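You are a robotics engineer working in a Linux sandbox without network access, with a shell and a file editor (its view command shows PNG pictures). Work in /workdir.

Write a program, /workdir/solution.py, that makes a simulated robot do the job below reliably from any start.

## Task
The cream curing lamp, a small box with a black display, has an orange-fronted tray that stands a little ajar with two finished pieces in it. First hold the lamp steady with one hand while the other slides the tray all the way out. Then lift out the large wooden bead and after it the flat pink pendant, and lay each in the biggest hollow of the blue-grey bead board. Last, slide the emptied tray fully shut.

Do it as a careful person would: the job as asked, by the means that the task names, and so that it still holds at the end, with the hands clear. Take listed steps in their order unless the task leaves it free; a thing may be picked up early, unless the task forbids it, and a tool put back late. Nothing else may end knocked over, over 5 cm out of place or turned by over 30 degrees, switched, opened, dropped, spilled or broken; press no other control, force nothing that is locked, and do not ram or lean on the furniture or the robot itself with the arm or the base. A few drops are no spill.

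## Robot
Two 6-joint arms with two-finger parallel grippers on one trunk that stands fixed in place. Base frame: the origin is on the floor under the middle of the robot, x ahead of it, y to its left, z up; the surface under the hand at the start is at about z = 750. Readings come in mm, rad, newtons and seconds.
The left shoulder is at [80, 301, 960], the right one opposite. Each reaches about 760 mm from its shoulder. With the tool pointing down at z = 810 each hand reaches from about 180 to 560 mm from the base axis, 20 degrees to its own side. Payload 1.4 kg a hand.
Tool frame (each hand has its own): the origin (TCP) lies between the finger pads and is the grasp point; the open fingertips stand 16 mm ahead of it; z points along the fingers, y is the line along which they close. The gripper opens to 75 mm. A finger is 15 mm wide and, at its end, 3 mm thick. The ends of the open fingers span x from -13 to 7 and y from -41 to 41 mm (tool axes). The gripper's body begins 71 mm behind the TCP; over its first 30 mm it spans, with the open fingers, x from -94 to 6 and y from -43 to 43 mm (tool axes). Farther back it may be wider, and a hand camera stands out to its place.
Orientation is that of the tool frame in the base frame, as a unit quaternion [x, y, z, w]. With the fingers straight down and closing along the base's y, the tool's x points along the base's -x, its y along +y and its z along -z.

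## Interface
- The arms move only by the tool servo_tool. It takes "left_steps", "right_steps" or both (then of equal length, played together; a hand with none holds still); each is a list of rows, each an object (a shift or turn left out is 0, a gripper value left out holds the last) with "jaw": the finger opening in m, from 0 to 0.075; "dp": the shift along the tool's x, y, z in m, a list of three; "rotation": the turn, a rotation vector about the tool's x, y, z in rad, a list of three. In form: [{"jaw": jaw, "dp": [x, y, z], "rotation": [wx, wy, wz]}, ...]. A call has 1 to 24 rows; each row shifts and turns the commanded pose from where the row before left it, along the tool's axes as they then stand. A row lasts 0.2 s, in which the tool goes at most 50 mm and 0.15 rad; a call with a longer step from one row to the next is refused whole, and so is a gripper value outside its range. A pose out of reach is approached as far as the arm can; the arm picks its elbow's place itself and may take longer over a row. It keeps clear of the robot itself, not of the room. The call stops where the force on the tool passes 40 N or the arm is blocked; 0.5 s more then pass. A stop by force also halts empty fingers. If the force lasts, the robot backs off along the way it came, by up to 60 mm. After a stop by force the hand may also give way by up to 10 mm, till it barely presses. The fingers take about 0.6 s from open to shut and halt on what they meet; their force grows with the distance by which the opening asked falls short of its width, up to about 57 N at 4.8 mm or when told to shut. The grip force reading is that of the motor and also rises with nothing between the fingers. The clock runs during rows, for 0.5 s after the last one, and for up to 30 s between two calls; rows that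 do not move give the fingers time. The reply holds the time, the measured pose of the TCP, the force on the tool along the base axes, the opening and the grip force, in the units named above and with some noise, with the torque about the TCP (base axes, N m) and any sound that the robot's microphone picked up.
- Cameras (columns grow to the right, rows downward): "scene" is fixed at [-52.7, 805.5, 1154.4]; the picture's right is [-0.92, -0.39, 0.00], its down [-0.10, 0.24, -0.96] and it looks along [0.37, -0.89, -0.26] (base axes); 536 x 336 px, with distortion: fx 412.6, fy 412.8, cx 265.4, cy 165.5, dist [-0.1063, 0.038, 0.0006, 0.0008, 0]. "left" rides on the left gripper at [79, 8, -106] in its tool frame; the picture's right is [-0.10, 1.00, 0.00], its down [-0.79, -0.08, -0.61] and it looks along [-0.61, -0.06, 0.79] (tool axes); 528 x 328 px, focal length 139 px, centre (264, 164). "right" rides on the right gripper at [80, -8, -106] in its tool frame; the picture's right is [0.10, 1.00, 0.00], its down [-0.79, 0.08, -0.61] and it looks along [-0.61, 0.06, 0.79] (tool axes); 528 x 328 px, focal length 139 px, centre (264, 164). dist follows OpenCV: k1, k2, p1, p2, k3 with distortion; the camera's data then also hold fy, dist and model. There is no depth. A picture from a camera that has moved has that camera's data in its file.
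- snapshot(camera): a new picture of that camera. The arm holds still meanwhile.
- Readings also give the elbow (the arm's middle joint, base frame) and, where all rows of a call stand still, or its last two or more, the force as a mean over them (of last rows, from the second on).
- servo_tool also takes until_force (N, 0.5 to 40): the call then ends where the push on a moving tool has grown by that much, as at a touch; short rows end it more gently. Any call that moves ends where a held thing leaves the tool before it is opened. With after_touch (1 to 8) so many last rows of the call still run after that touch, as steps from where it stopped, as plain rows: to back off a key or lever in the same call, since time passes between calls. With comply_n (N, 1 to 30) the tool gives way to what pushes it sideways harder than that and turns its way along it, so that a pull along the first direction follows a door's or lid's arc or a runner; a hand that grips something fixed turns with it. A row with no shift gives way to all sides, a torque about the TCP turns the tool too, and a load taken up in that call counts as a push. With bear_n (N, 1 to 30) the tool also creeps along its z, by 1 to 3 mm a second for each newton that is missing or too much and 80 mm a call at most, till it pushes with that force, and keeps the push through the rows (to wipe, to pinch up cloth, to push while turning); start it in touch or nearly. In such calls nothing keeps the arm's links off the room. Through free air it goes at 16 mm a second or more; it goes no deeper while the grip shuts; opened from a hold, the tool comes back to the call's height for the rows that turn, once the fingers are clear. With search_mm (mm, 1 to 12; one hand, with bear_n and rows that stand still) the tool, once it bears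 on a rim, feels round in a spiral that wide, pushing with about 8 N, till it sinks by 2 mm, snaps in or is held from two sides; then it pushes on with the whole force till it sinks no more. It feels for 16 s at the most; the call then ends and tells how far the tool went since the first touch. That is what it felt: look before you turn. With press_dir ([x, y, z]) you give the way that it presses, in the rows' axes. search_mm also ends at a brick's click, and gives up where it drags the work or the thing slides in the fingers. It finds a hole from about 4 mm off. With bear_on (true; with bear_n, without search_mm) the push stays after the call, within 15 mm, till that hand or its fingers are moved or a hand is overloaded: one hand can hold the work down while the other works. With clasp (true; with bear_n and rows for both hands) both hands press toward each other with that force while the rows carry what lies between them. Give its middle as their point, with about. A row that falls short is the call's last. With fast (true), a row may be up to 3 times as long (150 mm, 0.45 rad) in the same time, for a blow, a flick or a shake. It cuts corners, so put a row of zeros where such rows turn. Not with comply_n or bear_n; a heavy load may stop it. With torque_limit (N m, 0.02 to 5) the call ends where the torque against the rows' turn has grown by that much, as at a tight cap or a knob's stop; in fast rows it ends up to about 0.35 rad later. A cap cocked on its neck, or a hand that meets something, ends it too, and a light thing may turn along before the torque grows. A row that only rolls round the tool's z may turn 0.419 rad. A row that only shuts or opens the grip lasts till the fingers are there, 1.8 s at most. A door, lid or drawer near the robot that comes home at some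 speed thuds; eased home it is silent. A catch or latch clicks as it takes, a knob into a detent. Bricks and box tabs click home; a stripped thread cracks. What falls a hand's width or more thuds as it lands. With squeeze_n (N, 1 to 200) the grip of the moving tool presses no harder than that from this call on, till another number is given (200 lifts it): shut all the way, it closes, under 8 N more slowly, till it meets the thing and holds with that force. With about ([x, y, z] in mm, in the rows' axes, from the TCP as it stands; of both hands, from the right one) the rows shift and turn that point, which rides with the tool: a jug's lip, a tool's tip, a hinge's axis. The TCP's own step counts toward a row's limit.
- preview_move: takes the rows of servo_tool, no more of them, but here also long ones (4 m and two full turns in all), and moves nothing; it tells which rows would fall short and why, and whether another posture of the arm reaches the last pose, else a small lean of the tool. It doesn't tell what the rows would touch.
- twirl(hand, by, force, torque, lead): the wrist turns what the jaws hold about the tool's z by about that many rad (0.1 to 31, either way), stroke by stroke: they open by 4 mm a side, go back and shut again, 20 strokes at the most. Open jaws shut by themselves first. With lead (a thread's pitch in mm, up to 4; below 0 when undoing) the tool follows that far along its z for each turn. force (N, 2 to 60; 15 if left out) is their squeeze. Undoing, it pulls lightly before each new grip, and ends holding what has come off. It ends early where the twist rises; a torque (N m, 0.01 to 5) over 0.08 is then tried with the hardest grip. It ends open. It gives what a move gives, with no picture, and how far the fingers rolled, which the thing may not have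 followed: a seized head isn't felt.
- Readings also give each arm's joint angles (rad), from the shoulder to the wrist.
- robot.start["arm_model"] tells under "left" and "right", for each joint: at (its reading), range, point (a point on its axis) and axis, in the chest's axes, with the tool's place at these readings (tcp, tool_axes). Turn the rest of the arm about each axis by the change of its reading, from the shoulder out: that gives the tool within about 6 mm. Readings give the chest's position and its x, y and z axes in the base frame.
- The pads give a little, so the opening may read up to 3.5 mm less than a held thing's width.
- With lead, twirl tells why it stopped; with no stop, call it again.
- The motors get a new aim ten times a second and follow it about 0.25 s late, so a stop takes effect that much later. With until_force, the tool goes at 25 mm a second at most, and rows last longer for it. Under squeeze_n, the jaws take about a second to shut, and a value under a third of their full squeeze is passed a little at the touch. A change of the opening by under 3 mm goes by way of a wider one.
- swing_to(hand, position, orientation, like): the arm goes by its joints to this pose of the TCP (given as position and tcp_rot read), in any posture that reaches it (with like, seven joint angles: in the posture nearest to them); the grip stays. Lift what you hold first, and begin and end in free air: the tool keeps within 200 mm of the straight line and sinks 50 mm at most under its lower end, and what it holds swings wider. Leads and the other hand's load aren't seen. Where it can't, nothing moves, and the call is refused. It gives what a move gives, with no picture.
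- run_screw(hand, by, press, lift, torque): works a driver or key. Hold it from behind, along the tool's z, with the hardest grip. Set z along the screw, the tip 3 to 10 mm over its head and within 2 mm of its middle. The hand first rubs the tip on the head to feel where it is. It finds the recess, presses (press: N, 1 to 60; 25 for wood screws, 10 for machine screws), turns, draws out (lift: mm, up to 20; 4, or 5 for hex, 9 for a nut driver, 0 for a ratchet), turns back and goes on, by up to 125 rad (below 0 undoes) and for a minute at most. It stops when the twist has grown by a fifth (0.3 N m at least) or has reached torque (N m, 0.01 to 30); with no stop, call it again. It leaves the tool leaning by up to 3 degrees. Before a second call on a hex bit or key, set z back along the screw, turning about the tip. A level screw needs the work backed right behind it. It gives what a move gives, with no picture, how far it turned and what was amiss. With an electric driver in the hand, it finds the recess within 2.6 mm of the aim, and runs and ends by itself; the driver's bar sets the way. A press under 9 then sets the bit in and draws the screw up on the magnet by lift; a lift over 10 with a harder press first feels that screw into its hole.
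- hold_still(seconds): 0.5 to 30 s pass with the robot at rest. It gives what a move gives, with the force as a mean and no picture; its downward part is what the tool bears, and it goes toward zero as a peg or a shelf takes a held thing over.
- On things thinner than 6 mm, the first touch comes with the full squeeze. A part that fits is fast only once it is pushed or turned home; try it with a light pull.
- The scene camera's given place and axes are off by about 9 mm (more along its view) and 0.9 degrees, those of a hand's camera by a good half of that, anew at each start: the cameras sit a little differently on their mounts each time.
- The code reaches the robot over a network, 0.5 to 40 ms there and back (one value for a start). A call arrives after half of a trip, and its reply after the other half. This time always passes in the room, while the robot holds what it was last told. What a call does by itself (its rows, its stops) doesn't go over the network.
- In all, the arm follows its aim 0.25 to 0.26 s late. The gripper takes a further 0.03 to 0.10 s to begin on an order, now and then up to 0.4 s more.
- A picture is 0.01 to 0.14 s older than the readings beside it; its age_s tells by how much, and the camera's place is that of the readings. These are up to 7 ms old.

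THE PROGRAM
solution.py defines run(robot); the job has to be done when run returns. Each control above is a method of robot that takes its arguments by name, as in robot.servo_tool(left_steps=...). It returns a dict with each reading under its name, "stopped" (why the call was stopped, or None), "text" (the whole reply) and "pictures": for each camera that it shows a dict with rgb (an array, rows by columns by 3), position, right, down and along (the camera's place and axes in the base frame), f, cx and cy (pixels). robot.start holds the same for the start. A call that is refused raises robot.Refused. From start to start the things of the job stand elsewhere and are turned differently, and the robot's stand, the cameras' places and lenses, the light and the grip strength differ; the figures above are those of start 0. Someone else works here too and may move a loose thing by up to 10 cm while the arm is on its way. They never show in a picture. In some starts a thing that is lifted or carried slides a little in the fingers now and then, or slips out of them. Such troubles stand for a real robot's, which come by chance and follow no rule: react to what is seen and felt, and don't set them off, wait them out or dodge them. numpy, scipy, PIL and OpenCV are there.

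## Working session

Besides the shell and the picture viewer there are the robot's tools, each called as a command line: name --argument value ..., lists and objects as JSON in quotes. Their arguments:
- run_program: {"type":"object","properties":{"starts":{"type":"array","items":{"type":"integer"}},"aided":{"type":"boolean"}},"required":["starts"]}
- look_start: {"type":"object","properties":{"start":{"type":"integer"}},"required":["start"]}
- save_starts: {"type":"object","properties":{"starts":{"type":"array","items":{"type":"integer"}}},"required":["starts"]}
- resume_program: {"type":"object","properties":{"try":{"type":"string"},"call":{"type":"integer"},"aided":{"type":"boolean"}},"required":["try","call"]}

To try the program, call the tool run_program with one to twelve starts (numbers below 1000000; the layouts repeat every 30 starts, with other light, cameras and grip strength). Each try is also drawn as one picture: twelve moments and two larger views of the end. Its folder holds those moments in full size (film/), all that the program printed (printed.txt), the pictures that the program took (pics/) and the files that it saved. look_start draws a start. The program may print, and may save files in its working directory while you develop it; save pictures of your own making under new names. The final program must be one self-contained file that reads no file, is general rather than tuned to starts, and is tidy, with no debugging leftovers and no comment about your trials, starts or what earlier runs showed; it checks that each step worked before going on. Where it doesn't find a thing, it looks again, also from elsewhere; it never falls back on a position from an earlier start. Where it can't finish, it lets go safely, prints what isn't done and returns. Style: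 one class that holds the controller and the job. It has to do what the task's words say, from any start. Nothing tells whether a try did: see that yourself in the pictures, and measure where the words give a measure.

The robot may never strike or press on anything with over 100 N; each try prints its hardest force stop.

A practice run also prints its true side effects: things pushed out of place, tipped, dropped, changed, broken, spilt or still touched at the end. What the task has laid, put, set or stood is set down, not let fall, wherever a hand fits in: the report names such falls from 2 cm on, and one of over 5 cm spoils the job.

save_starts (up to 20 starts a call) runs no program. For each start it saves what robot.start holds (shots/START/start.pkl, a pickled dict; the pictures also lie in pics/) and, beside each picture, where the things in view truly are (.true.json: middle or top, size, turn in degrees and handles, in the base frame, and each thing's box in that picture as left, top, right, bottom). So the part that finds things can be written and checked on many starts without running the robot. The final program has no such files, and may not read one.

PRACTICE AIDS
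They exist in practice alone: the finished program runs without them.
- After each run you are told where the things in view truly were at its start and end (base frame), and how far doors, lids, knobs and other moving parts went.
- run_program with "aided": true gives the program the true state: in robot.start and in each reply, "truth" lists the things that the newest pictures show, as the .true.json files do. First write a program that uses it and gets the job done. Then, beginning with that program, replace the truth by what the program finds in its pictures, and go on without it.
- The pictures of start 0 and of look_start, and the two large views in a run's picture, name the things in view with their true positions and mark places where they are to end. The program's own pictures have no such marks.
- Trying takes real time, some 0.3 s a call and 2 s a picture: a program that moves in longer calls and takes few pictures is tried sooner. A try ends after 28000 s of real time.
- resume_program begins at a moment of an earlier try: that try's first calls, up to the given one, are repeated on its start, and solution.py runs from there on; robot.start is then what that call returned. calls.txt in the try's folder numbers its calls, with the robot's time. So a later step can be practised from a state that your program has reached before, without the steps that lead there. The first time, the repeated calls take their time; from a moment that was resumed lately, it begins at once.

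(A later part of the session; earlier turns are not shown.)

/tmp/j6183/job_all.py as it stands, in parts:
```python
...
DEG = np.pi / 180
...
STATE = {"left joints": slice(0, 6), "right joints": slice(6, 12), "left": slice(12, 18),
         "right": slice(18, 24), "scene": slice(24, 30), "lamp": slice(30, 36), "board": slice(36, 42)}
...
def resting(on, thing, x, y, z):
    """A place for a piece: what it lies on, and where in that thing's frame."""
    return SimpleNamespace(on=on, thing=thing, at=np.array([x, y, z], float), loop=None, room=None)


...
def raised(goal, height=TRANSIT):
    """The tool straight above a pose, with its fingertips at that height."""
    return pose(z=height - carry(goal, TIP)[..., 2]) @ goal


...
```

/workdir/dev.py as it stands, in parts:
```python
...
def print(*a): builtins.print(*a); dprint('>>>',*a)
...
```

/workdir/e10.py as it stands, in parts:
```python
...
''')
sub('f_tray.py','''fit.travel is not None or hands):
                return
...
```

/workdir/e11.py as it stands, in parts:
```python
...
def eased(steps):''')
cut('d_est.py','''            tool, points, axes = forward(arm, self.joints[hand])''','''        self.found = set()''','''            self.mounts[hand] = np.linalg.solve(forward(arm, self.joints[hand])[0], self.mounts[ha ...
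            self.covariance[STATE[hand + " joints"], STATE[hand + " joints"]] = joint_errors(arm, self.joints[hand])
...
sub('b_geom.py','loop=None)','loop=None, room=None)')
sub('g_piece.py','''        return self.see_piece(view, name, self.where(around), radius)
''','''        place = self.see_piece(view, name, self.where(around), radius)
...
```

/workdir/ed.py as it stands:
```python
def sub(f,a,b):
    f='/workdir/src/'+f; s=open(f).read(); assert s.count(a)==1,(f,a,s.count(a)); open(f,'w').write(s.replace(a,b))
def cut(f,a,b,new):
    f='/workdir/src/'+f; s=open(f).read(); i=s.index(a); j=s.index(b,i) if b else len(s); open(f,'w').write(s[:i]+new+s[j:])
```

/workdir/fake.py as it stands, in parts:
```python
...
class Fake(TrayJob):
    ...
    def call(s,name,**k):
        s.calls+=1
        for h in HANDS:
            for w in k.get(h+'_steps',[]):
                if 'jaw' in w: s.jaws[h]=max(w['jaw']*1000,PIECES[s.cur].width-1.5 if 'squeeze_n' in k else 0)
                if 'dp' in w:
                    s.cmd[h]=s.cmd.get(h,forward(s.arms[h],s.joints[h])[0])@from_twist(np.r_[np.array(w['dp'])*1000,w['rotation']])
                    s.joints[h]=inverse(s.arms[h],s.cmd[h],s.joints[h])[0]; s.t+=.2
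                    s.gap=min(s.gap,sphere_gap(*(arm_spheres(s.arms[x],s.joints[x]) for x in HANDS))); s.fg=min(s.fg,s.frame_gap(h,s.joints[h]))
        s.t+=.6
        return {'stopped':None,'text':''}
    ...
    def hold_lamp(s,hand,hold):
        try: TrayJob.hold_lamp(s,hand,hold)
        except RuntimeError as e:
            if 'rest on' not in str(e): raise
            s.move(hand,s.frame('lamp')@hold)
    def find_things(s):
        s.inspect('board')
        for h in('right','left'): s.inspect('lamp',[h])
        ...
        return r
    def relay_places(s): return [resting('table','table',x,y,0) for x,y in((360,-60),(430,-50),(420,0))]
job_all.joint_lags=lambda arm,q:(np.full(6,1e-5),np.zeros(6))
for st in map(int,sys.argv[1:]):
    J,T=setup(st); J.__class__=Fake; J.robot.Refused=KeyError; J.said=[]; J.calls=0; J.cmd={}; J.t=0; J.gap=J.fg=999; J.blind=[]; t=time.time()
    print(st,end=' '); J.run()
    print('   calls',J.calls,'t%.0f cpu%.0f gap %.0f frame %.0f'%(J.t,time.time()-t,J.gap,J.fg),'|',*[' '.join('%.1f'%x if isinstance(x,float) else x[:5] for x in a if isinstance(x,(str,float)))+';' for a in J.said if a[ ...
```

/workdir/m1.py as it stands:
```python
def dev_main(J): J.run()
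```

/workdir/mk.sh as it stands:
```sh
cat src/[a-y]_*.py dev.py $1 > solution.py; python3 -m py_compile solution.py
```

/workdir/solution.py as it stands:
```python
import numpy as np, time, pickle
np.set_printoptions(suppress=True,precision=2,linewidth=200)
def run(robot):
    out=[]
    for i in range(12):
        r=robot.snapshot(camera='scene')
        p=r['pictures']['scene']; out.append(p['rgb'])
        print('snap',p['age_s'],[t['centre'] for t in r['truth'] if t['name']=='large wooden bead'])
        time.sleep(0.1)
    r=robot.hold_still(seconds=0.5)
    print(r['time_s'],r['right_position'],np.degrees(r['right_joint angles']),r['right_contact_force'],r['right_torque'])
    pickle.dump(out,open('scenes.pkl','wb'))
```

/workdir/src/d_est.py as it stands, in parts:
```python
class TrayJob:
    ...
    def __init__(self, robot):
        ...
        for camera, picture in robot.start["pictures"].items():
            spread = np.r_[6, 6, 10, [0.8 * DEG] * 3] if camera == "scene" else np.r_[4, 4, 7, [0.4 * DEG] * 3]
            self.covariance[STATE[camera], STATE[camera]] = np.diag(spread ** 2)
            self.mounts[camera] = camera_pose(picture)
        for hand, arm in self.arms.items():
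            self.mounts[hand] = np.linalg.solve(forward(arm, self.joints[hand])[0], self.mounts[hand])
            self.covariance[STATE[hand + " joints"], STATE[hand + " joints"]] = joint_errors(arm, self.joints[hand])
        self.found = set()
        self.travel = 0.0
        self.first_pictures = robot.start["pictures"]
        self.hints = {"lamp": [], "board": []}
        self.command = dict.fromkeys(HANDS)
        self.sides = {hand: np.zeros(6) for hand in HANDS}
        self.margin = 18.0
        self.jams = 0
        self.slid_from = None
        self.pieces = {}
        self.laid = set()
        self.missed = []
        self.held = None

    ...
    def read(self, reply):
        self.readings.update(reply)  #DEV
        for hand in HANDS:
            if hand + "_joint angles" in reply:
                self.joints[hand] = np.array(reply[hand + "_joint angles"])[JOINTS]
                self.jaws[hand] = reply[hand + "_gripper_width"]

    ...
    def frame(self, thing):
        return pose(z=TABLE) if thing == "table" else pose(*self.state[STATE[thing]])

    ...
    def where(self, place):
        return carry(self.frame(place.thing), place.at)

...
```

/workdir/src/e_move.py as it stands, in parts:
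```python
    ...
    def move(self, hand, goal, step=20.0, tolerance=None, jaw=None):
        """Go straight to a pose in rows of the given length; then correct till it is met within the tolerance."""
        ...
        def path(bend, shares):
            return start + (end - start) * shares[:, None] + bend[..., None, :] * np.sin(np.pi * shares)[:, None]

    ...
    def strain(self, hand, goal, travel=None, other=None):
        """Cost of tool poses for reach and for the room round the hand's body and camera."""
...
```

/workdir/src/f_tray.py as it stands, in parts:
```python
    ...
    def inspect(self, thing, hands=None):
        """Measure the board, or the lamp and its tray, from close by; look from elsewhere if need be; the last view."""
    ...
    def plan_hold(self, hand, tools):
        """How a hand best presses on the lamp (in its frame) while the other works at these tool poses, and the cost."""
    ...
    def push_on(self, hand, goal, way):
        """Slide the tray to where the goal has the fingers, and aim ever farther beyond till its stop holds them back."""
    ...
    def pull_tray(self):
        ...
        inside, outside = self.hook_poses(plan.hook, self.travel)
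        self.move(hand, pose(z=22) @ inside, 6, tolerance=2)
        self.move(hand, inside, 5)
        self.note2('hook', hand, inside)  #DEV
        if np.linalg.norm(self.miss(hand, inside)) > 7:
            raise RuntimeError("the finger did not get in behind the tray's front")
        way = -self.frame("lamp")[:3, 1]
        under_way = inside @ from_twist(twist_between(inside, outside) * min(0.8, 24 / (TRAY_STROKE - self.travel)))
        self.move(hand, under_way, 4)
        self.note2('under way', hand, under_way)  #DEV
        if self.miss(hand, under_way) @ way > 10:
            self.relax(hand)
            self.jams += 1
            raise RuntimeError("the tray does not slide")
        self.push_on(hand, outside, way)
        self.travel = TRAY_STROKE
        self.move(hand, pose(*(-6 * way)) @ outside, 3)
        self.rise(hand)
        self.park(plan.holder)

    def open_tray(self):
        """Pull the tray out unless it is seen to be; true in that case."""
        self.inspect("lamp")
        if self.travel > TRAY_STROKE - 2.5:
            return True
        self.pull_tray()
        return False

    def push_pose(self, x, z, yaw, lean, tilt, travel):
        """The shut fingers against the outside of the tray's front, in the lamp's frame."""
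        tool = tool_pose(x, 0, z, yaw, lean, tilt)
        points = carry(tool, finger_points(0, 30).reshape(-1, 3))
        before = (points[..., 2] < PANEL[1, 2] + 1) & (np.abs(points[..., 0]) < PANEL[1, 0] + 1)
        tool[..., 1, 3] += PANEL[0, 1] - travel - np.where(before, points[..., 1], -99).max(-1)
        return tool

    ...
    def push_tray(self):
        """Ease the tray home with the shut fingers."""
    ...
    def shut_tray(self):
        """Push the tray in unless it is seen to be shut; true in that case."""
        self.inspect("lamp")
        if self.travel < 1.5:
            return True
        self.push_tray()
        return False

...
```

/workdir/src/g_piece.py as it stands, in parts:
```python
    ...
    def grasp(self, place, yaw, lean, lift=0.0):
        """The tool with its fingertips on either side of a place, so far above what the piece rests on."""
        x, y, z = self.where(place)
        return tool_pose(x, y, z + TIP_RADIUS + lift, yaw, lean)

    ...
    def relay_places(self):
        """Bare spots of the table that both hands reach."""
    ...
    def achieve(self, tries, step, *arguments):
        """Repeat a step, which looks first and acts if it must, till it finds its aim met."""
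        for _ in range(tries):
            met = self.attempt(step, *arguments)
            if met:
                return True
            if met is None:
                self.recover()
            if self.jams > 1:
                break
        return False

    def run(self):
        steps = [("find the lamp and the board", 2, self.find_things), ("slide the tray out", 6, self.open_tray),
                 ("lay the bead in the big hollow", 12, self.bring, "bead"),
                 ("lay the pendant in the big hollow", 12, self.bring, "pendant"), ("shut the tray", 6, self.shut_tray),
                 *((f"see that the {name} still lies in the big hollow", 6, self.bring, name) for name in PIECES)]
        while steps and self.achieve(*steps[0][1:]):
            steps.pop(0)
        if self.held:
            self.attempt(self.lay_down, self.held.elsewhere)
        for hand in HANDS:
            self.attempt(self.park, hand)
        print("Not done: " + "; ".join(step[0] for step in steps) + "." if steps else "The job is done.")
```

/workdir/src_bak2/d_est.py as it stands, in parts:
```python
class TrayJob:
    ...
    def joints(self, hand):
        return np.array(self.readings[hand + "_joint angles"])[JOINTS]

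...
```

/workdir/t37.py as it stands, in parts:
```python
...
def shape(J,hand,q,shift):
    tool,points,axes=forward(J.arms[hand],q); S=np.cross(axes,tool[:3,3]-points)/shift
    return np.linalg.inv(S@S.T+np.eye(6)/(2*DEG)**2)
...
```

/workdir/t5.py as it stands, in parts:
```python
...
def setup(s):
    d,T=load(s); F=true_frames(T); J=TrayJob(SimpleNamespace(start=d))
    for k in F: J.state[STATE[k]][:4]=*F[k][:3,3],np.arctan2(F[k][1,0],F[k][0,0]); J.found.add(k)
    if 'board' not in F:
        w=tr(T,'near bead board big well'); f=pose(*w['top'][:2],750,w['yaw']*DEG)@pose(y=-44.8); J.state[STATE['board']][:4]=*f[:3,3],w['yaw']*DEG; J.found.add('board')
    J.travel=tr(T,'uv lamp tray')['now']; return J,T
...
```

```bash
cd /workdir && cat > /tmp/e2.py <<'EOF'
import sys; sys.path.insert(0,'/workdir')
from ed import *
sub('d_est.py','        self.jams = 0\n        self.slid_from = None\n','        self.slid_from = []\n        self.jammed = False\n')
sub('f_tray.py','            self.jams += 1\n','')
sub('f_tray.py','''        self.move(hand, under_way, 4)
''','''        self.slid_from.append(self.travel)
        self.move(hand, under_way, 4)
''')
sub('f_tray.py','''        self.travel = 0.0
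        self.push_on(''','''        self.slid_from.append(self.travel)
        self.travel = 0.0
        self.push_on(''')
cut('f_tray.py','    def open_tray(self):','    def push_pose','''    def try_slide(self, slide):
        """Slide the tray, unless it has twice refused to move on from where it stands."""
        self.jammed = sum(abs(self.travel - earlier) < 2 for earlier in self.slid_from) > 1
        if not self.jammed:
            slide()

    def open_tray(self):
        """Pull the tray out unless it is seen to be; true in that case."""
        self.inspect("lamp")
        if self.travel > TRAY_STROKE - 2.5:
            return True
        self.try_slide(self.pull_tray)
        return False

''')
sub('f_tray.py','        self.push_tray()\n','        self.try_slide(self.push_tray)\n')
sub('g_piece.py','self.jams > 1','self.jammed')
EOF
python3 /tmp/e2.py && python3 - <<'EOF'
s=open('/workdir/fake.py').read()
s=s.replace("""            s.move(hand,s.frame('lamp')@hold)
""","""            s.move(hand,s.frame('lamp')@hold)
        return True
""")
s=s.replace("""    def relay_places(s): return [resting('table','table',x,y,0) for x,y in((360,-60),(430,-50),(420,0))]
""","""    def relay_places(s):
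        P=[resting('table','table',x,y,0) for x,y in((360,-60),(430,-50),(420,0))]
        for p in P: p.room=lambda pts:np.full(pts.shape[:-1],70.)
        return P
    def table_room(s,*a): return lambda pts:np.full(pts.shape[:-1],70.)
""")
s=s.replace("s.gap=min(","s.el=min(s.el,s.joints[h][2]); s.gap=min(").replace("J.gap=J.fg=999","J.gap=J.fg=J.el=999").replace("frame %.0f'%(J.t,time.time()-t,J.gap,J.fg)","frame %.0f elbow %.0f'%(J.t,time.time()-t,J.gap,J.fg,J.el/DEG)")
open('/workdir/fake.py','w').write(s)
EOF
(OMP_NUM_THREADS=1 python3 fake.py $(seq 0 14) > /tmp/f1.txt 2>&1 &  OMP_NUM_THREADS=1 python3 fake.py $(seq 15 29) > /tmp/f2.txt 2>&1; wait); cat /tmp/f1.txt /tmp/f2.txt | sed -e 's/The job is done.//' -e 's/relay[^;]*; //g' | tr -d '\n' | sed -e 's/blind \([0-9]*\)/b\1\n/g' | cut -c1-330
```

```text
0    calls 120 t269 cpu11 gap 44 frame 11 elbow 45 | plan 2.6 right 0.0; carry right 3.9 3.3 0.6; stead left 0.8 0.1; carry right 5.7 5.4 0.5; stead left 0.5 0.1; shut  0.8 left; shut  9.9 right; stead right 2.0 0.5; b61
    calls 128 t313 cpu11 gap 42 frame 76 elbow 33 | plan 1.2 left 0.4; carry left 1.1 0.5 0.4; stead right 1.3 0.4; carry left 3.6 0.8 0.3; stead right 1.3 0.3; shut  9.2 left; shut  12.2 right; stead right 0.7 0.3; b82
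    calls 105 t239 cpu10 gap 56 frame 24 elbow 37 | plan 0.7 left 0.3; carry right 0.7 0.6 0.3; stead left 15.8 0.5; carry right 1.1 0.9 0.3; stead left 7.8 0.3; shut  0.4 left; shut  7.5 right; stead right 0.5 0.2; b73
    calls 119 t248 cpu10 gap 59 frame 56 elbow 30 | plan 0.5 left 0.2; carry left 0.8 0.2 0.4; stead right 0.4 0.2; carry left 3.8 1.2 0.4; stead right 0.4 0.2; shut  0.7 left; shut  90.4 right; stead right 0.5 0.3; b84
    calls 96 t218 cpu10 gap 57 frame 19 elbow 54 | plan 0.8 left 0.3; carry right 0.1 0.0 0.1; stead left 19.8 0.6; carry right 1.4 1.0 0.2; stead left 6.5 0.3; shut  0.4 left; shut  1.4 right; stead right 0.4 0.2; b85
    calls 116 t284 cpu11 gap 46 frame 18 elbow 38 | plan 1.6 left 0.2; carry right 1.1 0.9 0.3; stead left 2.9 0.6; carry right 3.6 1.0 0.2; stead left 6.8 0.8; shut  1.1 left; shut  14.8 right; stead right 0.4 0.2; b66
    calls 111 t240 cpu10 gap 58 frame 79 elbow 50 | plan 0.5 right 0.2; carry right 0.2 0.2 0.1; stead left 0.2 0.1; carry right 1.1 0.9 0.3; stead left 0.5 0.2; shut  0.8 left; shut  0.5 right; stead left 0.4 0.2; b77
    calls 159 t366 cpu13 gap 51 frame 73 elbow 39 | plan 3.2 left 0.7; carry left 0.8 0.2 0.1; stead right 2.8 0.6; carry right 0.5 0.3 0.4; carry left 2.8 0.8 0.3; stead right 3.4 0.6; carry right 1.9 0.6 0.5; shut  0.4 left; shut  2.3 right; stead right 2.9 0.6; b108
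    calls 113 t253 cpu10 gap 57 frame 66 elbow 49 | plan 0.6 right 0.2; carry right 0.3 0.2 0.2; stead left 0.2 0.1; carry right 1.1 0.9 0.3; stead left 0.5 0.2; shut  0.6 left; shut  0.6 right; stead left 0.3 0.1; b89
    calls 108 t230 cpu10 gap 59 frame 23 elbow 48 | plan 0.5 right 0.2; carry right 0.5 0.5 -0.0; stead left 0.2 0.1; carry right 1.0 0.8 0.3; stead left 0.5 0.2; shut  0.7 left; shut  0.5 right; stead left 0.4 0.2; b710
    calls 98 t225 cpu10 gap 53 frame 21 elbow 50 | plan 1.1 left 0.3; carry right 0.0 0.0 0.1; stead left 8.5 0.4; carry right 1.3 1.3 0.2; stead left 3.7 0.6; shut  0.5 left; shut  0.5 right; stead left 16.9 0.8; b811
    calls 107 t220 cpu10 gap 59 frame 21 elbow 45 | plan 0.5 right 0.2; carry right 1.0 0.9 0.3; stead left 0.2 0.1; carry right 1.0 0.8 0.3; stead left 0.6 0.3; shut  0.7 left; shut  0.5 right; stead left 0.4 0.2; b812
    calls 163 t372 cpu13 gap 57 frame 81 elbow 37 | plan 2.8 left 0.6; carry left 0.6 0.2 0.2; stead right 2.3 0.6; carry right 0.3 0.1 0.3; carry left 1.5 0.9 0.3; stead right 2.4 0.5; carry right 0.5 0.3 0.4; shut  0.6 left; shut  17.0 right; stead right 2.6 0.6; b1013
    calls 161 t387 cpu13 gap 53 frame 76 elbow 41 | plan 0.5 left 0.2; carry left 0.2 0.1 0.1; stead right 0.3 0.2; carry right 0.1 0.1 0.2; carry left 1.6 1.0 0.2; stead right 2.1 0.5; carry right 0.5 0.1 0.3; shut  0.6 left; shut  125.6 right; stead right 0.4 0.2; b914
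    calls 116 t268 cpu10 gap 47 frame 85 elbow 41 | plan 1.5 right 0.3; carry right 2.9 1.9 0.3; stead left 1.5 0.3; carry right 2.6 0.9 0.4; stead left 1.1 0.3; shut  0.6 left; shut  0.5 right; stead left 3.0 0.6; b715
    calls 101 t237 cpu9 gap 58 frame 18 elbow 47 | plan 0.5 left 0.2; carry right 1.5 1.2 0.4; stead left 29.5 0.6; carry right 1.0 0.8 0.3; stead left 23.4 0.6; shut  0.5 left; shut  16.7 right; stead right 0.5 0.2; b616
    calls 117 t268 cpu10 gap 48 frame 85 elbow 37 | plan 2.7 right 0.3; carry right 5.1 4.5 0.6; stead left 2.1 0.3; carry right 2.4 2.1 0.5; stead left 2.6 0.5; shut  0.7 left; shut  0.8 right; stead right 11.6 0.8; b617
    calls 116 t279 cpu11 gap 38 frame 5 elbow 47 | plan 0.5 left 0.2; carry right 0.9 0.7 0.4; stead left 2.9 0.4; carry right 1.3 0.9 0.3; stead left 7.5 0.6; shut  0.4 left; shut  17.1 right; stead right 0.4 0.2; b918
    calls 122 t292 cpu11 gap 44 frame 85 elbow 38 | plan 2.0 right 0.2; carry left 1.2 0.5 0.4; stead right 7.2 0.8; carry right 1.2 0.9 0.4; stead left 2.4 0.5; shut  0.7 left; shut  0.7 right; stead left 2.5 0.3; b819
    calls 110 t252 cpu11 gap 44 frame 85 elbow 41 | plan 2.6 right 0.3; carry right 1.5 1.1 0.5; stead left 1.8 0.3; carry right 1.3 1.0 0.4; stead left 1.1 0.3; shut  0.6 left; shut  0.8 right; stead right 23.1 0.8; b720
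    calls 99 t231 cpu10 gap 54 frame 26 elbow 49 | plan 0.4 left 0.2; carry right 0.3 0.3 0.1; stead left 8.3 0.8; carry right 1.0 0.8 0.2; stead left 17.0 0.8; shut  0.5 left; shut  2.4 right; stead right 0.5 0.2; b821
    calls 112 t236 cpu10 gap 61 frame 41 elbow 36 | plan 0.4 right 0.2; carry right 1.4 0.4 0.4; stead left 0.2 0.1; carry right 2.7 1.0 0.4; stead left 0.3 0.1; shut  4.2 left; shut  0.4 right; stead left 0.5 0.2; b822
    calls 114 t272 cpu11 gap 43 frame 3 elbow 42 | plan 0.9 left 0.3; carry right 0.4 0.4 0.2; stead left 4.0 0.6; carry right 1.0 0.8 0.2; stead left 8.6 0.7; shut  0.5 left; shut  3.3 right; stead right 0.7 0.2; b723
    calls 112 t261 cpu11 gap 38 frame 3 elbow 55 | plan 1.1 left 0.4; carry right 0.8 0.4 0.1; stead left 5.4 0.6; carry right 7.6 1.2 0.1; stead left 8.9 0.2; shut  0.6 left; shut  1.3 right; stead right 1.1 0.4; b724
    calls 119 t273 cpu10 gap 58 frame 33 elbow 43 | plan 0.4 left 0.2; carry left 0.3 0.2 0.3; stead right 0.2 0.1; carry left 1.6 1.2 0.4; stead right 0.3 0.1; shut  0.4 left; shut  50.3 right; stead right 0.4 0.2; b725
    calls 122 t290 cpu11 gap 34 frame 67 elbow 27 | plan 2.8 left 0.6; carry right 4.8 4.2 0.6; stead left 3.5 0.3; carry right 5.6 5.2 0.5; stead left 2.2 0.3; shut  0.5 left; shut  1.0 right; stead right 4.7 0.7; b726
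    calls 114 t255 cpu10 gap 58 frame 29 elbow 46 | plan 0.5 right 0.2; carry right 0.3 0.3 0.1; stead left 0.2 0.1; carry right 1.0 0.8 0.3; stead left 0.5 0.2; shut  0.6 left; shut  0.5 right; stead left 0.4 0.2; b627
    calls 104 t240 cpu10 gap 62 frame 20 elbow 44 | plan 0.5 left 0.2; carry right 0.8 0.6 0.3; stead left 9.9 0.7; carry right 1.3 0.8 0.2; stead left 16.0 0.8; shut  0.5 left; shut  11.6 right; stead right 0.4 0.2; b728
    calls 124 t281 cpu11 gap 28 frame 85 elbow 35 | plan 3.4 left 0.7; carry right 1.8 1.4 0.5; stead left 5.3 0.4; carry right 3.4 3.0 0.5; stead left 2.3 0.4; shut  0.4 left; shut  0.8 right; stead right 2.9 0.6; b729
    calls 111 t242 cpu10 gap 58 frame 67 elbow 49 | plan 0.5 right 0.2; carry right 0.1 0.1 0.1; stead left 0.3 0.1; carry right 1.0 0.9 0.3; stead left 0.5 0.3; shut  0.8 left; shut  0.5 right; stead left 0.4 0.2; b7
```

```bash
cd /workdir && cat > t44.py <<'EOF'
from offline import *
from t5 import setup
np.set_printoptions(precision=1)
for st in map(int,sys.argv[1:]):
    J,T=setup(st); J.travel=95
    P=resting('tray','lamp',15,-115,14); L=J.state[STATE['lamp']]
    print(st,'lamp',L[:2],round(L[3]/DEG),'piece',J.where(P)[:2])
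    h='right'; x,y=J.where(P)[:2]-J.arms[h].base
    for lean in (0.1,0.3,0.5):
        o=[]
        for t in range(-100,101,25):
            g=J.grasp(P,np.arctan2(y,x)+t*DEG,lean)
            c=max(J.strain(h,g[None],95)[0],J.strain(h,raised(g[None]))[0])
            o.append('%4.1f/%4.1f'%(min(c,99),min(J.plan_hold('left',g[None])[1],99)) if c<12 else '    -    ')
        print('  ',lean,*o)
EOF
python3 t44.py 2 20 27 4 15 10 23
```

```text
2 lamp [336.  67.] -148 piece [262.3 156.6]
   0.1  4.0/14.5 11.6/16.6     -         -         -         -         -         -      8.5/14.7
   0.3     -         -         -         -      0.0/ 6.6  0.0/ 6.3  0.0/ 7.8  0.1/12.2     -    
   0.5     -         -         -         -      6.5/ 1.7     -         -         -         -    
20 lamp [330. -59.] 159 piece [357.2  53.7]
   0.1  3.2/13.3  0.0/13.8  0.0/15.6  0.0/18.4  0.0/20.5  0.0/21.9  0.0/18.9  0.0/20.4  0.0/19.0
   0.3  0.0/17.6  0.0/17.5  0.0/17.4  0.0/16.4  0.0/15.3  0.0/14.9  0.0/15.3  0.0/15.1  0.0/17.3
   0.5  0.0/23.8  0.0/21.9  4.8/20.5  6.1/15.6     -         -         -      9.0/ 9.9  2.1/11.1
27 lamp [322. -11.] 153 piece [360.8  98.3]
   0.1  2.1/ 9.6  0.7/11.3     -         -         -         -         -      0.7/21.1  0.1/23.1
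   0.3     -      0.0/20.4  0.0/16.5  0.0/17.3  0.0/17.0  0.0/14.0  0.0/13.3  0.0/12.1     -    
   0.5     -      1.2/25.6  6.1/21.4     -         -         -         -      5.5/ 7.3     -    
4 lamp [346. -50.] -147 piece [270.8  38.3]
   0.1  3.2/ 6.7  6.1/ 8.8  6.2/10.5  0.0/11.0  0.0/10.4  0.0/ 9.3  0.0/ 8.7  9.4/ 7.3  4.8/ 8.8
   0.3     -         -         -         -      0.0/ 2.7  0.0/ 2.7  0.0/ 4.3  0.0/ 8.0  0.0/13.0
   0.5     -         -         -         -      8.5/ 1.2  5.6/ 1.5     -         -         -    
15 lamp [288.  51.] 173 piece [287.1 167. ]
   0.1     -         -         -         -         -         -         -         -         -    
   0.3     -         -         -      2.4/26.2  0.0/30.9  0.0/28.7  0.2/31.5     -         -    
   0.5     -         -         -         -         -         -         -      8.8/20.4     -    
10 lamp [416. -58.] -123 piece [311.4  -7.9]
   0.1  3.2/ 2.7  3.2/ 4.0  3.9/ 4.3  3.2/ 5.7  0.0/ 3.4  0.0/ 2.7  0.0/ 2.4  0.0/ 2.6  0.0/ 3.9
   0.3  0.0/ 2.3  0.0/ 2.4  3.7/ 3.0  0.0/ 2.5  0.0/ 2.4  0.0/ 1.3  0.0/ 1.4  0.0/ 3.0  0.0/ 6.2
   0.5  0.0/ 3.5     -         -         -      0.0/ 1.4  4.0/ 1.2  6.4/ 1.7     -         -    
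23 lamp [273. -35.] 118 piece [367.5  32.2]
   0.1  0.0/ 4.7  0.0/ 6.2  0.0/ 7.9  0.0/10.1  0.0/ 6.0  0.0/ 6.4  0.0/ 8.4  0.0/ 9.5  3.2/11.1
   0.3  0.0/ 8.0  0.0/ 9.6  0.0/10.6  0.0/10.6  0.0/ 6.8  0.0/ 6.6  0.0/ 5.9  0.0/ 5.2  0.0/ 5.2
   0.5  2.1/14.7  6.5/16.6     -         -         -         -      4.7/ 4.1  0.0/ 3.0  0.0/ 3.0
```

```bash
cd /workdir && sh mk.sh m1.py
```

```text
(no output)
```

run_program --starts '[14,21,25,2,28,29,12]' --aided true

```text
start 14: the program ran to its end; ended at 322 s after 156 calls; force stops 0; side effects: none; picture: runs/029_start14/film.png
truly, at the start (base frame, mm): uv resin lamp middle [535.0, 115.0, 790.0], turned -59.0 degrees; uv lamp tray middle [499.0, 93.0, 768.0], slid to 20.0 (shut 0.0, open 95.0); large wooden bead middle [488.0, 112.0, 771.0], turned -59.0 degrees; near bead board big well top [630.0, -165.0, 754.0], turned -126.0 degrees; resin pendant middle [511.0, 83.0, 766.0], turned -59.0 degrees; hair claw jaw middle [425.0, -320.0, 767.0], turned to -0.0 degrees (shut 0.0, open 38.0); clear elastic spool middle [521.0, -207.0, 770.0], turned -126.0 degrees; lid middle [304.0, -410.0, 815.0], turned -135.0 degrees; orange segment hair claw middle [427.0, -318.0, 757.0], turned -135.0 degrees; cotton drawstring pouch middle [426.0, -331.0, 752.0], its own corners [[416.0, -254.0, 756.0], [348.0, -325.0, 756.0], [427.0, -404.0, 750.0], [494.0, -344.0, 752.0]], 100% lying open; uv lamp start key middle [530.0, 65.0, 829.0], slid to -0.0 (shut 0.0, open 2.0); jar of blue pony beads middle [304.0, -410.0, 784.0], turned -135.0 degrees; near bead board middle [594.0, -138.0, 757.0], turned -126.0 degrees; pouch drawstring middle [407.0, -401.0, 752.0]; lid middle [251.0, -463.0, 815.0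], turned -135.0 degrees; white triangle scoop middle [615.0, -37.0, 770.0], turned 80.0 degrees
truly, at the end (base frame, mm): uv resin lamp middle [536.0, 115.0, 790.0], turned -59.0 degrees; uv lamp tray middle [517.0, 103.0, 768.0], slid to 0.0 (shut 0.0, open 95.0); large wooden bead middle [610.0, -190.0, 761.0], turned -83.0 degrees; near bead board big well top [630.0, -165.0, 754.0], turned -126.0 degrees; resin pendant middle [651.0, -147.0, 756.0], turned -84.0 degrees; lid middle [251.0, -463.0, 815.0], turned -135.0 degrees; lid middle [304.0, -410.0, 815.0], turned -135.0 degrees; jar of lilac round beads middle [251.0, -463.0, 784.0], turned -135.0 degrees; jar of blue pony beads middle [304.0, -410.0, 784.0], turned -135.0 degrees; teaspoon middle [318.0, -481.0, 757.0], turned -131.0 degrees; pouch drawstring middle [407.0, -401.0, 752.0]; kitchen scale middle [184.0, -629.0, 759.0], turned -135.0 degrees; kitchen scale tare button middle [84.0, -607.0, 769.0], slid to -0.0 (shut 0.0, open 2.0); hair claw jaw middle [425.0, -320.0, 767.0], turned to -0.0 degrees (shut 0.0, open 38.0); cotton drawstring pouch middle [426.0, -331.0, 752.0], its own corners [[416.0, -254.0, 756.0], [348.0, -325.0, 756.0], [427.0, -404.0, 750.0], [494.0, -344.0, 752.0]], 100% lying open; orange segment hair claw middle [427.0, -318.0, 757.0], turned -135.0 degrees
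truly, parts that move: uv lamp tray slides from 0 (shut) to 95 (open) mm: 20 at the start, -0 to 93 on the way, 0 at the end; hair claw jaw turns from 0 (shut) to 38 (open) degrees: -0 at the start, -0 to -0 on the way, -0 at the end; uv lamp start key slides from 0 (shut) to 2 (open) mm: -0 at the start, -0 to -0 on the way, -0 at the end; cleaner start key slides from 0 (shut) to 2 (open) mm: -0 at the start, -0 to -0 on the way, -0 at the end; tweezer arm turns from 0 (shut) to 8 (open) degrees: -0 at the start, -0 to -0 on the way, -0 at the end; kitchen scale tare button slides from 0 (shut) to 2 (open) mm: -0 at the start, -0 to -0 on the way, -0 at the end
The job is done.

start 21: the program ran to its end; ended at 424 s after 220 calls; force stops 0; side effects: none; picture: runs/029_start21/film.png
truly, at the start (base frame, mm): uv resin lamp middle [392.0, -23.0, 790.0], turned -11.0 degrees; uv lamp tray middle [384.0, -64.0, 768.0], slid to 20.0 (shut 0.0, open 95.0); large wooden bead middle [362.0, -60.0, 771.0], turned -10.0 degrees; near bead board big well top [638.0, -171.0, 754.0], turned -90.0 degrees; resin pendant middle [399.0, -61.0, 766.0], turned -10.0 degrees; uv lamp start key middle [426.0, -60.0, 829.0], slid to -0.0 (shut 0.0, open 2.0); uv resin lamp cord middle [419.0, 66.0, 769.0]; uv resin lamp plug middle [436.0, 68.0, 771.0], turned -92.0 degrees; clear elastic spool middle [576.0, -269.0, 770.0], turned -90.0 degrees; hair claw jaw middle [576.0, -376.0, 767.0], turned to -0.0 degrees (shut 0.0, open 38.0); orange segment hair claw middle [577.0, -373.0, 757.0], turned -90.0 degrees; cotton drawstring pouch middle [585.0, -383.0, 752.0], its own corners [[524.0, -336.0, 756.0], [526.0, -434.0, 756.0], [637.0, -434.0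, 750.0], [642.0, -345.0, 752.0]], 100% lying open; lid middle [555.0, -525.0, 815.0], turned -90.0 degrees; near bead board middle [593.0, -171.0, 757.0], turned -90.0 degrees; pouch drawstring middle [631.0, -333.0, 753.0]; jar of blue pony beads middle [555.0, -525.0, 784.0], turned -90.0 degrees
truly, at the end (base frame, mm): uv resin lamp middle [392.0, -23.0, 790.0], turned -11.0 degrees; uv lamp tray middle [370.0, -138.0, 768.0], slid to 95.0 (shut 0.0, open 95.0); large wooden bead middle [348.0, -133.0, 771.0], turned -10.0 degrees; near bead board big well top [638.0, -171.0, 754.0], turned -90.0 degrees; resin pendant middle [385.0, -135.0, 766.0], turned -10.0 degrees; lid middle [555.0, -525.0, 815.0], turned -90.0 degrees; jar of blue pony beads middle [555.0, -525.0, 784.0], turned -90.0 degrees; lid middle [555.0, -600.0, 815.0], turned -90.0 degrees; hair claw jaw middle [576.0, -376.0, 767.0], turned to -0.0 degrees (shut 0.0, open 38.0); orange segment hair claw middle [577.0, -373.0, 757.0], turned -90.0 degrees; cotton drawstring pouch middle [585.0, -383.0, 752.0], its own corners [[524.0, -336.0, 756.0], [526.0, -434.0, 756.0], [637.0, -434.0, 750.0], [642.0, -345.0, 752.0]], 100% lying open; jar of lilac round beads middle [555.0, -600.0, 784.0], turned -90.0 degrees; resin pendant middle [573.0, 339.0, 752.0], turned -85.0 degrees; resin pendant middle [563.0, 304.0, 752.0], turned -60.0 degrees; clear elastic spool middle [576.0, -269.0, 770.0], turned -90.0 degrees; dial middle [560.0, 620.0, 798.0], turned to 0.0 degrees (shut 0.0, open 355.0)
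truly, parts that move: uv lamp tray slides from 0 (shut) to 95 (open) mm: 20 at the start, 20 to 95 on the way, 95 at the end; uv lamp start key slides from 0 (shut) to 2 (open) mm: -0 at the start, -0 to -0 on the way, -0 at the end; hair claw jaw turns from 0 (shut) to 38 (open) degrees: -0 at the start, -0 to -0 on the way, -0 at the end; tweezer arm turns from 0 (shut) to 8 (open) degrees: -0 at the start, -0 to -0 on the way, -0 at the end; dial turns from 0 (shut) to 355 (open) degrees: 0 at the start, 0 to 0 on the way, 0 at the end
Trouble: the bead is no longer where it was.
Trouble: the bead is no longer where it was.
Trouble: the bead is no longer where it was.
Trouble: the bead is no longer where it was.
Trouble: the bead is no longer where it was.
Trouble: the bead is no longer where it was.
Trouble: the bead is no longer where it was.
Trouble: the bead is no longer where it was.
Trouble: the bead is no longer where it was.
Trouble: the bead is no longer where it was.
Trouble: the bead is no longer where it was.
Trouble: the bead is no longer where it was.
Not done: lay the bead in the big hollow; lay the pendant in the big hollow; shut the tray; see that the bead still lies in the big hollow; see that the pendant still lies in the big hollow.

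start 25: the program ran to its end; ended at 454 s after 214 calls; force stops 0; side effects: none; picture: runs/029_start25/film.png
truly, at the start (base frame, mm): uv resin lamp middle [520.0, 123.0, 790.0], turned -118.0 degrees; uv lamp tray middle [483.0, 143.0, 768.0], slid to 20.0 (shut 0.0, open 95.0); large wooden bead middle [494.0, 162.0, 771.0], turned -118.0 degrees; near bead board big well top [596.0, -200.0, 754.0], turned -139.0 degrees; resin pendant middle [481.0, 127.0, 766.0], turned -118.0 degrees; uv lamp start key middle [475.0, 102.0, 829.0], slid to -0.0 (shut 0.0, open 2.0); clear elastic spool middle [481.0, -217.0, 770.0], turned -139.0 degrees; hair claw jaw middle [425.0, -320.0, 767.0], turned to -0.0 degrees (shut 0.0, open 38.0); lid middle [304.0, -410.0, 815.0], turned -135.0 degrees; orange segment hair claw middle [427.0, -318.0, 757.0], turned -135.0 degrees; near bead board middle [566.0, -166.0, 757.0], turned -139.0 degrees; cotton drawstring pouch middle [426.0, -331.0, 752.0], its own corners [[416.0, -254.0, 756.0], [348.0, -325.0, 756.0], [427.0, -404.0, 750.0], [493.0, -344.0, 752.0]], 100% lying open; jar of blue pony beads middle [304.0, -410.0, 784.0], turned -135.0 degrees; white triangle scoop middle [609.0, -72.0, 770.0], turned 67.0 degrees; uv resin lamp plug middle [607.0, 53.0, 771.0], turned -133.0 degrees; lid middle [251.0, -463.0, 815.0], turned -135.0 degrees
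truly, at the end (base frame, mm): uv resin lamp middle [521.0, 123.0, 790.0], turned -118.0 degrees; uv lamp tray middle [501.0, 134.0, 768.0], slid to 0.6 (shut 0.0, open 95.0); large wooden bead middle [573.0, -213.0, 761.0], turned -175.0 degrees; near bead board big well top [596.0, -200.0, 754.0], turned -139.0 degrees; resin pendant middle [610.0, -189.0, 756.0], turned -138.0 degrees; lid middle [251.0, -463.0, 815.0], turned -135.0 degrees; lid middle [304.0, -410.0, 815.0], turned -135.0 degrees; jar of lilac round beads middle [251.0, -463.0, 784.0], turned -135.0 degrees; jar of blue pony beads middle [304.0, -410.0, 784.0], turned -135.0 degrees; teaspoon middle [318.0, -481.0, 757.0], turned -131.0 degrees; hair claw jaw middle [425.0, -320.0, 767.0], turned to -0.0 degrees (shut 0.0, open 38.0); cotton drawstring pouch middle [426.0, -331.0, 752.0], its own corners [[416.0, -254.0, 756.0], [348.0, -325.0, 756.0], [427.0, -404.0, 750.0], [493.0, -344.0, 752.0]], 100% lying open; orange segment hair claw middle [427.0, -318.0, 757.0], turned -135.0 degrees; kitchen scale middle [184.0, -629.0, 759.0], turned -135.0 degrees; kitchen scale tare button middle [84.0, -607.0, 769.0], slid to -0.0 (shut 0.0, open 2.0); jade bead strand middle [431.0, -616.0, 760.0]
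truly, parts that move: uv lamp tray slides from 0 (shut) to 95 (open) mm: 20 at the start, 0.6 to 95 on the way, 0.6 at the end; uv lamp start key slides from 0 (shut) to 2 (open) mm: -0 at the start, -0 to -0 on the way, -0 at the end; hair claw jaw turns from 0 (shut) to 38 (open) degrees: -0 at the start, -0 to -0 on the way, -0 at the end; cleaner start key slides from 0 (shut) to 2 (open) mm: -0 at the start, -0 to -0 on the way, -0 at the end; press ram slides from -1 (shut) to 19 (open) mm: 0 at the start, 0 to 0 on the way, 0 at the end; tweezer arm turns from 0 (shut) to 8 (open) degrees: -0 at the start, -0 to -0 on the way, -0 at the end; kitchen scale tare button slides from 0 (shut) to 2 (open) mm: -0 at the start, -0 to -0 on the way, -0 at the end
Trouble: the hand does not rest on the lamp.
Trouble: the fingers missed the pendant.
The job is done.

start 2: the program ran to its end; ended at 263 s after 134 calls; force stops 0; side effects: none; picture: runs/029_start2/film.png
truly, at the start (base frame, mm): uv resin lamp middle [336.0, 67.0, 790.0], turned -148.0 degrees; uv lamp tray middle [314.0, 102.0, 768.0], slid to 20.0 (shut 0.0, open 95.0); large wooden bead middle [332.0, 114.0, 771.0], turned -148.0 degrees; near bead board big well top [518.0, -226.0, 754.0], turned -162.0 degrees; resin pendant middle [304.0, 90.0, 766.0], turned -148.0 degrees; uv lamp start key middle [286.0, 71.0, 829.0], slid to -0.0 (shut 0.0, open 2.0); uv resin lamp plug middle [412.0, -35.0, 771.0], turned -79.0 degrees; uv resin lamp cord middle [417.0, -22.0, 775.0]; clear elastic spool middle [405.0, -196.0, 770.0], turned -163.0 degrees; near bead board middle [504.0, -183.0, 757.0], turned -162.0 degrees; metal bangle middle [575.0, 210.0, 753.0],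 turned -90.0 degrees; resin pendant middle [563.0, 304.0, 752.0], turned -60.0 degrees; white triangle scoop middle [581.0, -114.0, 770.0], turned 44.0 degrees; resin pendant middle [573.0, 339.0, 752.0], turned -85.0 degrees
truly, at the end (base frame, mm): uv resin lamp middle [336.0, 67.0, 790.0], turned -148.0 degrees; uv lamp tray middle [324.0, 85.0, 768.0], slid to 0.0 (shut 0.0, open 95.0); large wooden bead middle [490.0, -235.0, 761.0], turned 174.0 degrees; near bead board big well top [518.0, -226.0, 754.0], turned -162.0 degrees; resin pendant middle [529.0, -218.0, 756.0], turned 74.0 degrees; clear elastic spool middle [405.0, -196.0, 770.0], turned -163.0 degrees; lid middle [555.0, -525.0, 815.0], turned -90.0 degrees; jar of blue pony beads middle [555.0, -525.0, 784.0], turned -90.0 degrees; lid middle [555.0, -600.0, 815.0], turned -90.0 degrees; uv lamp start key middle [286.0, 71.0, 829.0], slid to -0.0 (shut 0.0, open 2.0); hair claw jaw middle [576.0, -376.0, 767.0], turned to -0.0 degrees (shut 0.0, open 38.0); orange segment hair claw middle [577.0, -373.0, 757.0], turned -90.0 degrees; cotton drawstring pouch middle [585.0, -383.0, 752.0], its own corners [[524.0, -336.0, 756.0], [526.0, -434.0, 756.0], [637.0, -434.0, 750.0], [642.0, -345.0, 752.0]], 100% lying open; jar of lilac round beads middle [555.0, -600.0, 784.0], turned -90.0 degrees; resin pendant middle [573.0, 339.0, 752.0], turned -85.0 degrees; resin pendant middle [563.0, 304.0, 752.0], turned -60.0 degrees
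truly, parts that move: uv lamp tray slides from 0 (shut) to 95 (open) mm: 20 at the start, -0 to 95 on the way, 0 at the end; uv lamp start key slides from 0 (shut) to 2 (open) mm: -0 at the start, -0 to -0 on the way, -0 at the end; dial turns from 0 (shut) to 355 (open) degrees: 0 at the start, 0 to 0 on the way, 0 at the end; hair claw jaw turns from 0 (shut) to 38 (open) degrees: -0 at the start, -0 to -0 on the way, -0 at the end; cleaner start key slides from 0 (shut) to 2 (open) mm: -0 at the start, -0 to -0 on the way, -0 at the end
The job is done.

start 28: the program ran to its end; ended at 323 s after 163 calls; force stops 0; side effects: none; picture: runs/029_start28/film.png
truly, at the start (base frame, mm): uv resin lamp middle [551.0, 69.0, 790.0], turned -111.0 degrees; uv lamp tray middle [512.0, 84.0, 768.0], slid to 20.0 (shut 0.0, open 95.0); large wooden bead middle [520.0, 104.0, 771.0], turned -111.0 degrees; near bead board big well top [464.0, -188.0, 754.0], turned -49.0 degrees; resin pendant middle [511.0, 68.0, 766.0], turned -111.0 degrees; white triangle scoop middle [337.0, -174.0, 770.0], turned 157.0 degrees; near bead board middle [431.0, -217.0, 757.0], turned -49.0 degrees; clear elastic spool middle [482.0, -303.0, 770.0], turned -49.0 degrees; hair claw jaw middle [354.0, -390.0, 767.0], turned to -0.0 degrees (shut 0.0, open 38.0); orange segment hair claw middle [356.0, -389.0, 757.0], turned -135.0 degrees; cotton drawstring pouch middle [355.0, -402.0, 752.0], its own corners [[345.0, -325.0, 756.0], [277.0, -396.0, 756.0], [356.0, -475.0, 750.0], [423.0, -415.0, 752.0]], 100% lying open; lid middle [233.0, -481.0, 815.0], turned -135.0 degrees; jar of blue pony beads middle [233.0, -481.0, 784.0], turned -135.0 degrees
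truly, at the end (base frame, mm): uv resin lamp middle [551.0, 69.0, 790.0], turned -111.0 degrees; uv lamp tray middle [530.0, 77.0, 768.0], slid to 0.0 (shut 0.0, open 95.0); large wooden bead middle [451.0, -174.0, 761.0], turned -163.0 degrees; near bead board big well top [464.0, -188.0, 754.0], turned -49.0 degrees; resin pendant middle [477.0, -204.0, 756.0], turned -107.0 degrees; lid middle [233.0, -481.0, 815.0], turned -135.0 degrees; jar of blue pony beads middle [233.0, -481.0, 784.0], turned -135.0 degrees; lid middle [180.0, -534.0, 815.0], turned -135.0 degrees; hair claw jaw middle [354.0, -390.0, 767.0], turned to -0.0 degrees (shut 0.0, open 38.0); cotton drawstring pouch middle [355.0, -402.0, 752.0], its own corners [[345.0, -325.0, 756.0], [277.0, -396.0, 756.0], [356.0, -475.0, 750.0], [423.0, -415.0, 752.0]], 100% lying open; orange segment hair claw middle [356.0, -389.0, 757.0], turned -135.0 degrees; pouch drawstring middle [336.0, -472.0, 752.0]; jar of lilac round beads middle [180.0, -534.0, 784.0], turned -135.0 degrees; teaspoon middle [247.0, -552.0, 757.0], turned -131.0 degrees; clear elastic spool middle [482.0, -303.0, 770.0], turned -49.0 degrees; white triangle scoop middle [337.0, -174.0, 770.0], turned 157.0 degrees
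truly, parts that move: uv lamp tray slides from 0 (shut) to 95 (open) mm: 20 at the start, -0 to 95 on the way, 0 at the end; hair claw jaw turns from 0 (shut) to 38 (open) degrees: -0 at the start, -0 to -0 on the way, -0 at the end; tweezer arm turns from 0 (shut) to 8 (open) degrees: -0 at the start, -0 to -0 on the way, -0 at the end; uv lamp start key slides from 0 (shut) to 2 (open) mm: -0 at the start, -0 to -0 on the way, -0 at the end; cleaner start key slides from 0 (shut) to 2 (open) mm: -0 at the start, -0 to -0 on the way, -0 at the end; cleaner lid turns from 0 (shut) to 102 (open) degrees: -0 at the start, -0 to -0 on the way, -0 at the end
Trouble: the left arm could not follow its way.
The job is done.

start 29: the program ran to its end; ended at 274 s after 147 calls; force stops 0; side effects: none; picture: runs/029_start29/film.png
truly, at the start (base frame, mm): uv resin lamp middle [345.0, 155.0, 790.0], turned 10.0 degrees; uv lamp tray middle [353.0, 114.0, 768.0], slid to 20.0 (shut 0.0, open 95.0); large wooden bead middle [331.0, 110.0, 771.0], turned 11.0 degrees; near bead board big well top [497.0, -103.0, 754.0], turned -164.0 degrees; resin pendant middle [367.0, 122.0, 766.0], turned 11.0 degrees; uv lamp start key middle [390.0, 133.0, 829.0], slid to -0.0 (shut 0.0, open 2.0); clear elastic spool middle [386.0, -69.0, 770.0], turned -164.0 degrees; uv resin lamp plug middle [337.0, 266.0, 771.0], turned -100.0 degrees; uv resin lamp cord middle [317.0, 261.0, 766.0]; near bead board middle [485.0, -60.0, 757.0], turned -164.0 degrees; white triangle scoop middle [564.0, 7.0, 770.0], turned 42.0 degrees; metal bangle middle [525.0, 310.0, 753.0], turned -90.0 degrees; hair claw jaw middle [526.0, -276.0, 767.0], turned to -0.0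 degrees (shut 0.0, open 38.0); orange segment hair claw middle [527.0, -273.0, 757.0], turned -90.0 degrees; cotton drawstring pouch middle [535.0, -283.0, 752.0], its own corners [[474.0, -236.0, 756.0], [476.0, -334.0, 756.0], [587.0, -334.0, 750.0], [592.0, -245.0, 752.0]], 100% lying open; resin pendant middle [513.0, 404.0, 752.0], turned -60.0 degrees
truly, at the end (base frame, mm): uv resin lamp middle [345.0, 155.0, 790.0], turned 10.0 degrees; uv lamp tray middle [349.0, 133.0, 768.0], slid to 0.0 (shut 0.0, open 95.0); large wooden bead middle [474.0, -123.0, 761.0], turned 12.0 degrees; near bead board big well top [502.0, -115.0, 754.0], turned -163.0 degrees; resin pendant middle [523.0, -108.0, 756.0], turned -65.0 degrees; uv resin lamp plug middle [337.0, 266.0, 771.0], turned -100.0 degrees; uv resin lamp cord middle [317.0, 260.0, 766.0]; lid middle [505.0, -425.0, 815.0], turned -90.0 degrees; lid middle [505.0, -500.0, 815.0], turned -90.0 degrees; jar of blue pony beads middle [505.0, -425.0, 784.0], turned -90.0 degrees; jar of lilac round beads middle [505.0, -500.0, 784.0], turned -90.0 degrees; resin pendant middle [513.0, 404.0, 752.0], turned -60.0 degrees; resin pendant middle [523.0, 439.0, 752.0], turned -85.0 degrees; uv lamp start key middle [390.0, 132.0, 829.0], slid to -0.0 (shut 0.0, open 2.0); hair claw jaw middle [526.0, -276.0, 767.0], turned to -0.0 degrees (shut 0.0, open 38.0); metal bangle middle [525.0, 310.0, 753.0], turned -90.0 degrees
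truly, parts that move: uv lamp tray slides from 0 (shut) to 95 (open) mm: 20 at the start, -0 to 95 on the way, 0 at the end; uv lamp start key slides from 0 (shut) to 2 (open) mm: -0 at the start, -0 to -0 on the way, -0 at the end; hair claw jaw turns from 0 (shut) to 38 (open) degrees: -0 at the start, -0 to -0 on the way, -0 at the end; cleaner start key slides from 0 (shut) to 2 (open) mm: -0 at the start, -0 to -0 on the way, -0 at the end; dial turns from 0 (shut) to 355 (open) degrees: 0 at the start, 0 to 0 on the way, 0 at the end
The job is done.

start 12: the program ran to its end; ended at 411 s after 210 calls; force stops 0; side effects: none; picture: runs/029_start12/film.png
truly, at the start (base frame, mm): uv resin lamp middle [586.0, 96.0, 790.0], turned -151.0 degrees; uv lamp tray middle [566.0, 132.0, 768.0], slid to 20.0 (shut 0.0, open 95.0); large wooden bead middle [585.0, 143.0, 771.0], turned -151.0 degrees; near bead board big well top [573.0, -206.0, 754.0], turned -39.0 degrees; resin pendant middle [555.0, 121.0, 766.0], turned -151.0 degrees; white triangle scoop middle [445.0, -213.0, 770.0], turned 167.0 degrees; uv lamp start key middle [537.0, 103.0, 829.0], slid to -0.0 (shut 0.0, open 2.0); near bead board middle [545.0, -240.0, 757.0], turned -39.0 degrees; hair claw jaw middle [425.0, -390.0, 767.0], turned to -0.0 degrees (shut 0.0, open 38.0); orange segment hair claw middle [427.0, -389.0, 757.0], turned -135.0 degrees; cotton drawstring pouch middle [426.0, -402.0, 752.0], its own corners [[416.0, -325.0, 756.0], [348.0, -396.0, 756.0], [427.0, -475.0, 750.0], [494.0, -415.0, 752.0]], 100% lying open; lid middle [304.0, -481.0, 815.0], turned -135.0 degrees; clear elastic spool middle [609.0, -317.0, 770.0], turned -40.0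 degrees; jar of blue pony beads middle [304.0, -481.0, 784.0], turned -135.0 degrees; pouch drawstring middle [407.0, -472.0, 752.0]
truly, at the end (base frame, mm): uv resin lamp middle [586.0, 96.0, 790.0], turned -151.0 degrees; uv lamp tray middle [576.0, 115.0, 768.0], slid to 0.0 (shut 0.0, open 95.0); large wooden bead middle [557.0, -194.0, 761.0], turned -159.0 degrees; near bead board big well top [573.0, -206.0, 754.0], turned -39.0 degrees; resin pendant middle [581.0, -222.0, 756.0], turned 134.0 degrees; lid middle [304.0, -481.0, 815.0], turned -135.0 degrees; lid middle [251.0, -534.0, 815.0], turned -135.0 degrees; jar of blue pony beads middle [304.0, -481.0, 784.0], turned -135.0 degrees; jar of lilac round beads middle [251.0, -534.0, 784.0], turned -135.0 degrees; teaspoon middle [318.0, -551.0, 757.0], turned -131.0 degrees; hair claw jaw middle [425.0, -390.0, 767.0], turned to -0.0 degrees (shut 0.0, open 38.0); pouch drawstring middle [407.0, -472.0, 752.0]; cotton drawstring pouch middle [426.0, -402.0, 752.0], its own corners [[416.0, -325.0, 756.0], [348.0, -396.0, 756.0], [427.0, -475.0, 750.0], [494.0, -415.0, 752.0]], 100% lying open; orange segment hair claw middle [427.0, -389.0, 757.0], turned -135.0 degrees; kitchen scale middle [184.0, -700.0, 759.0], turned -135.0 degrees; white triangle scoop middle [445.0, -213.0, 770.0], turned 167.0 degrees
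truly, parts that move: uv lamp tray slides from 0 (shut) to 95 (open) mm: 20 at the start, -0 to 95 on the way, 0 at the end; uv lamp start key slides from 0 (shut) to 2 (open) mm: -0 at the start, -0 to -0 on the way, -0 at the end; hair claw jaw turns from 0 (shut) to 38 (open) degrees: -0 at the start, -0 to -0 on the way, -0 at the end; tweezer arm turns from 0 (shut) to 8 (open) degrees: -0 at the start, -0 to -0 on the way, -0 at the end; cleaner start key slides from 0 (shut) to 2 (open) mm: -0 at the start, -0 to -0 on the way, -0 at the end
The job is done.
```

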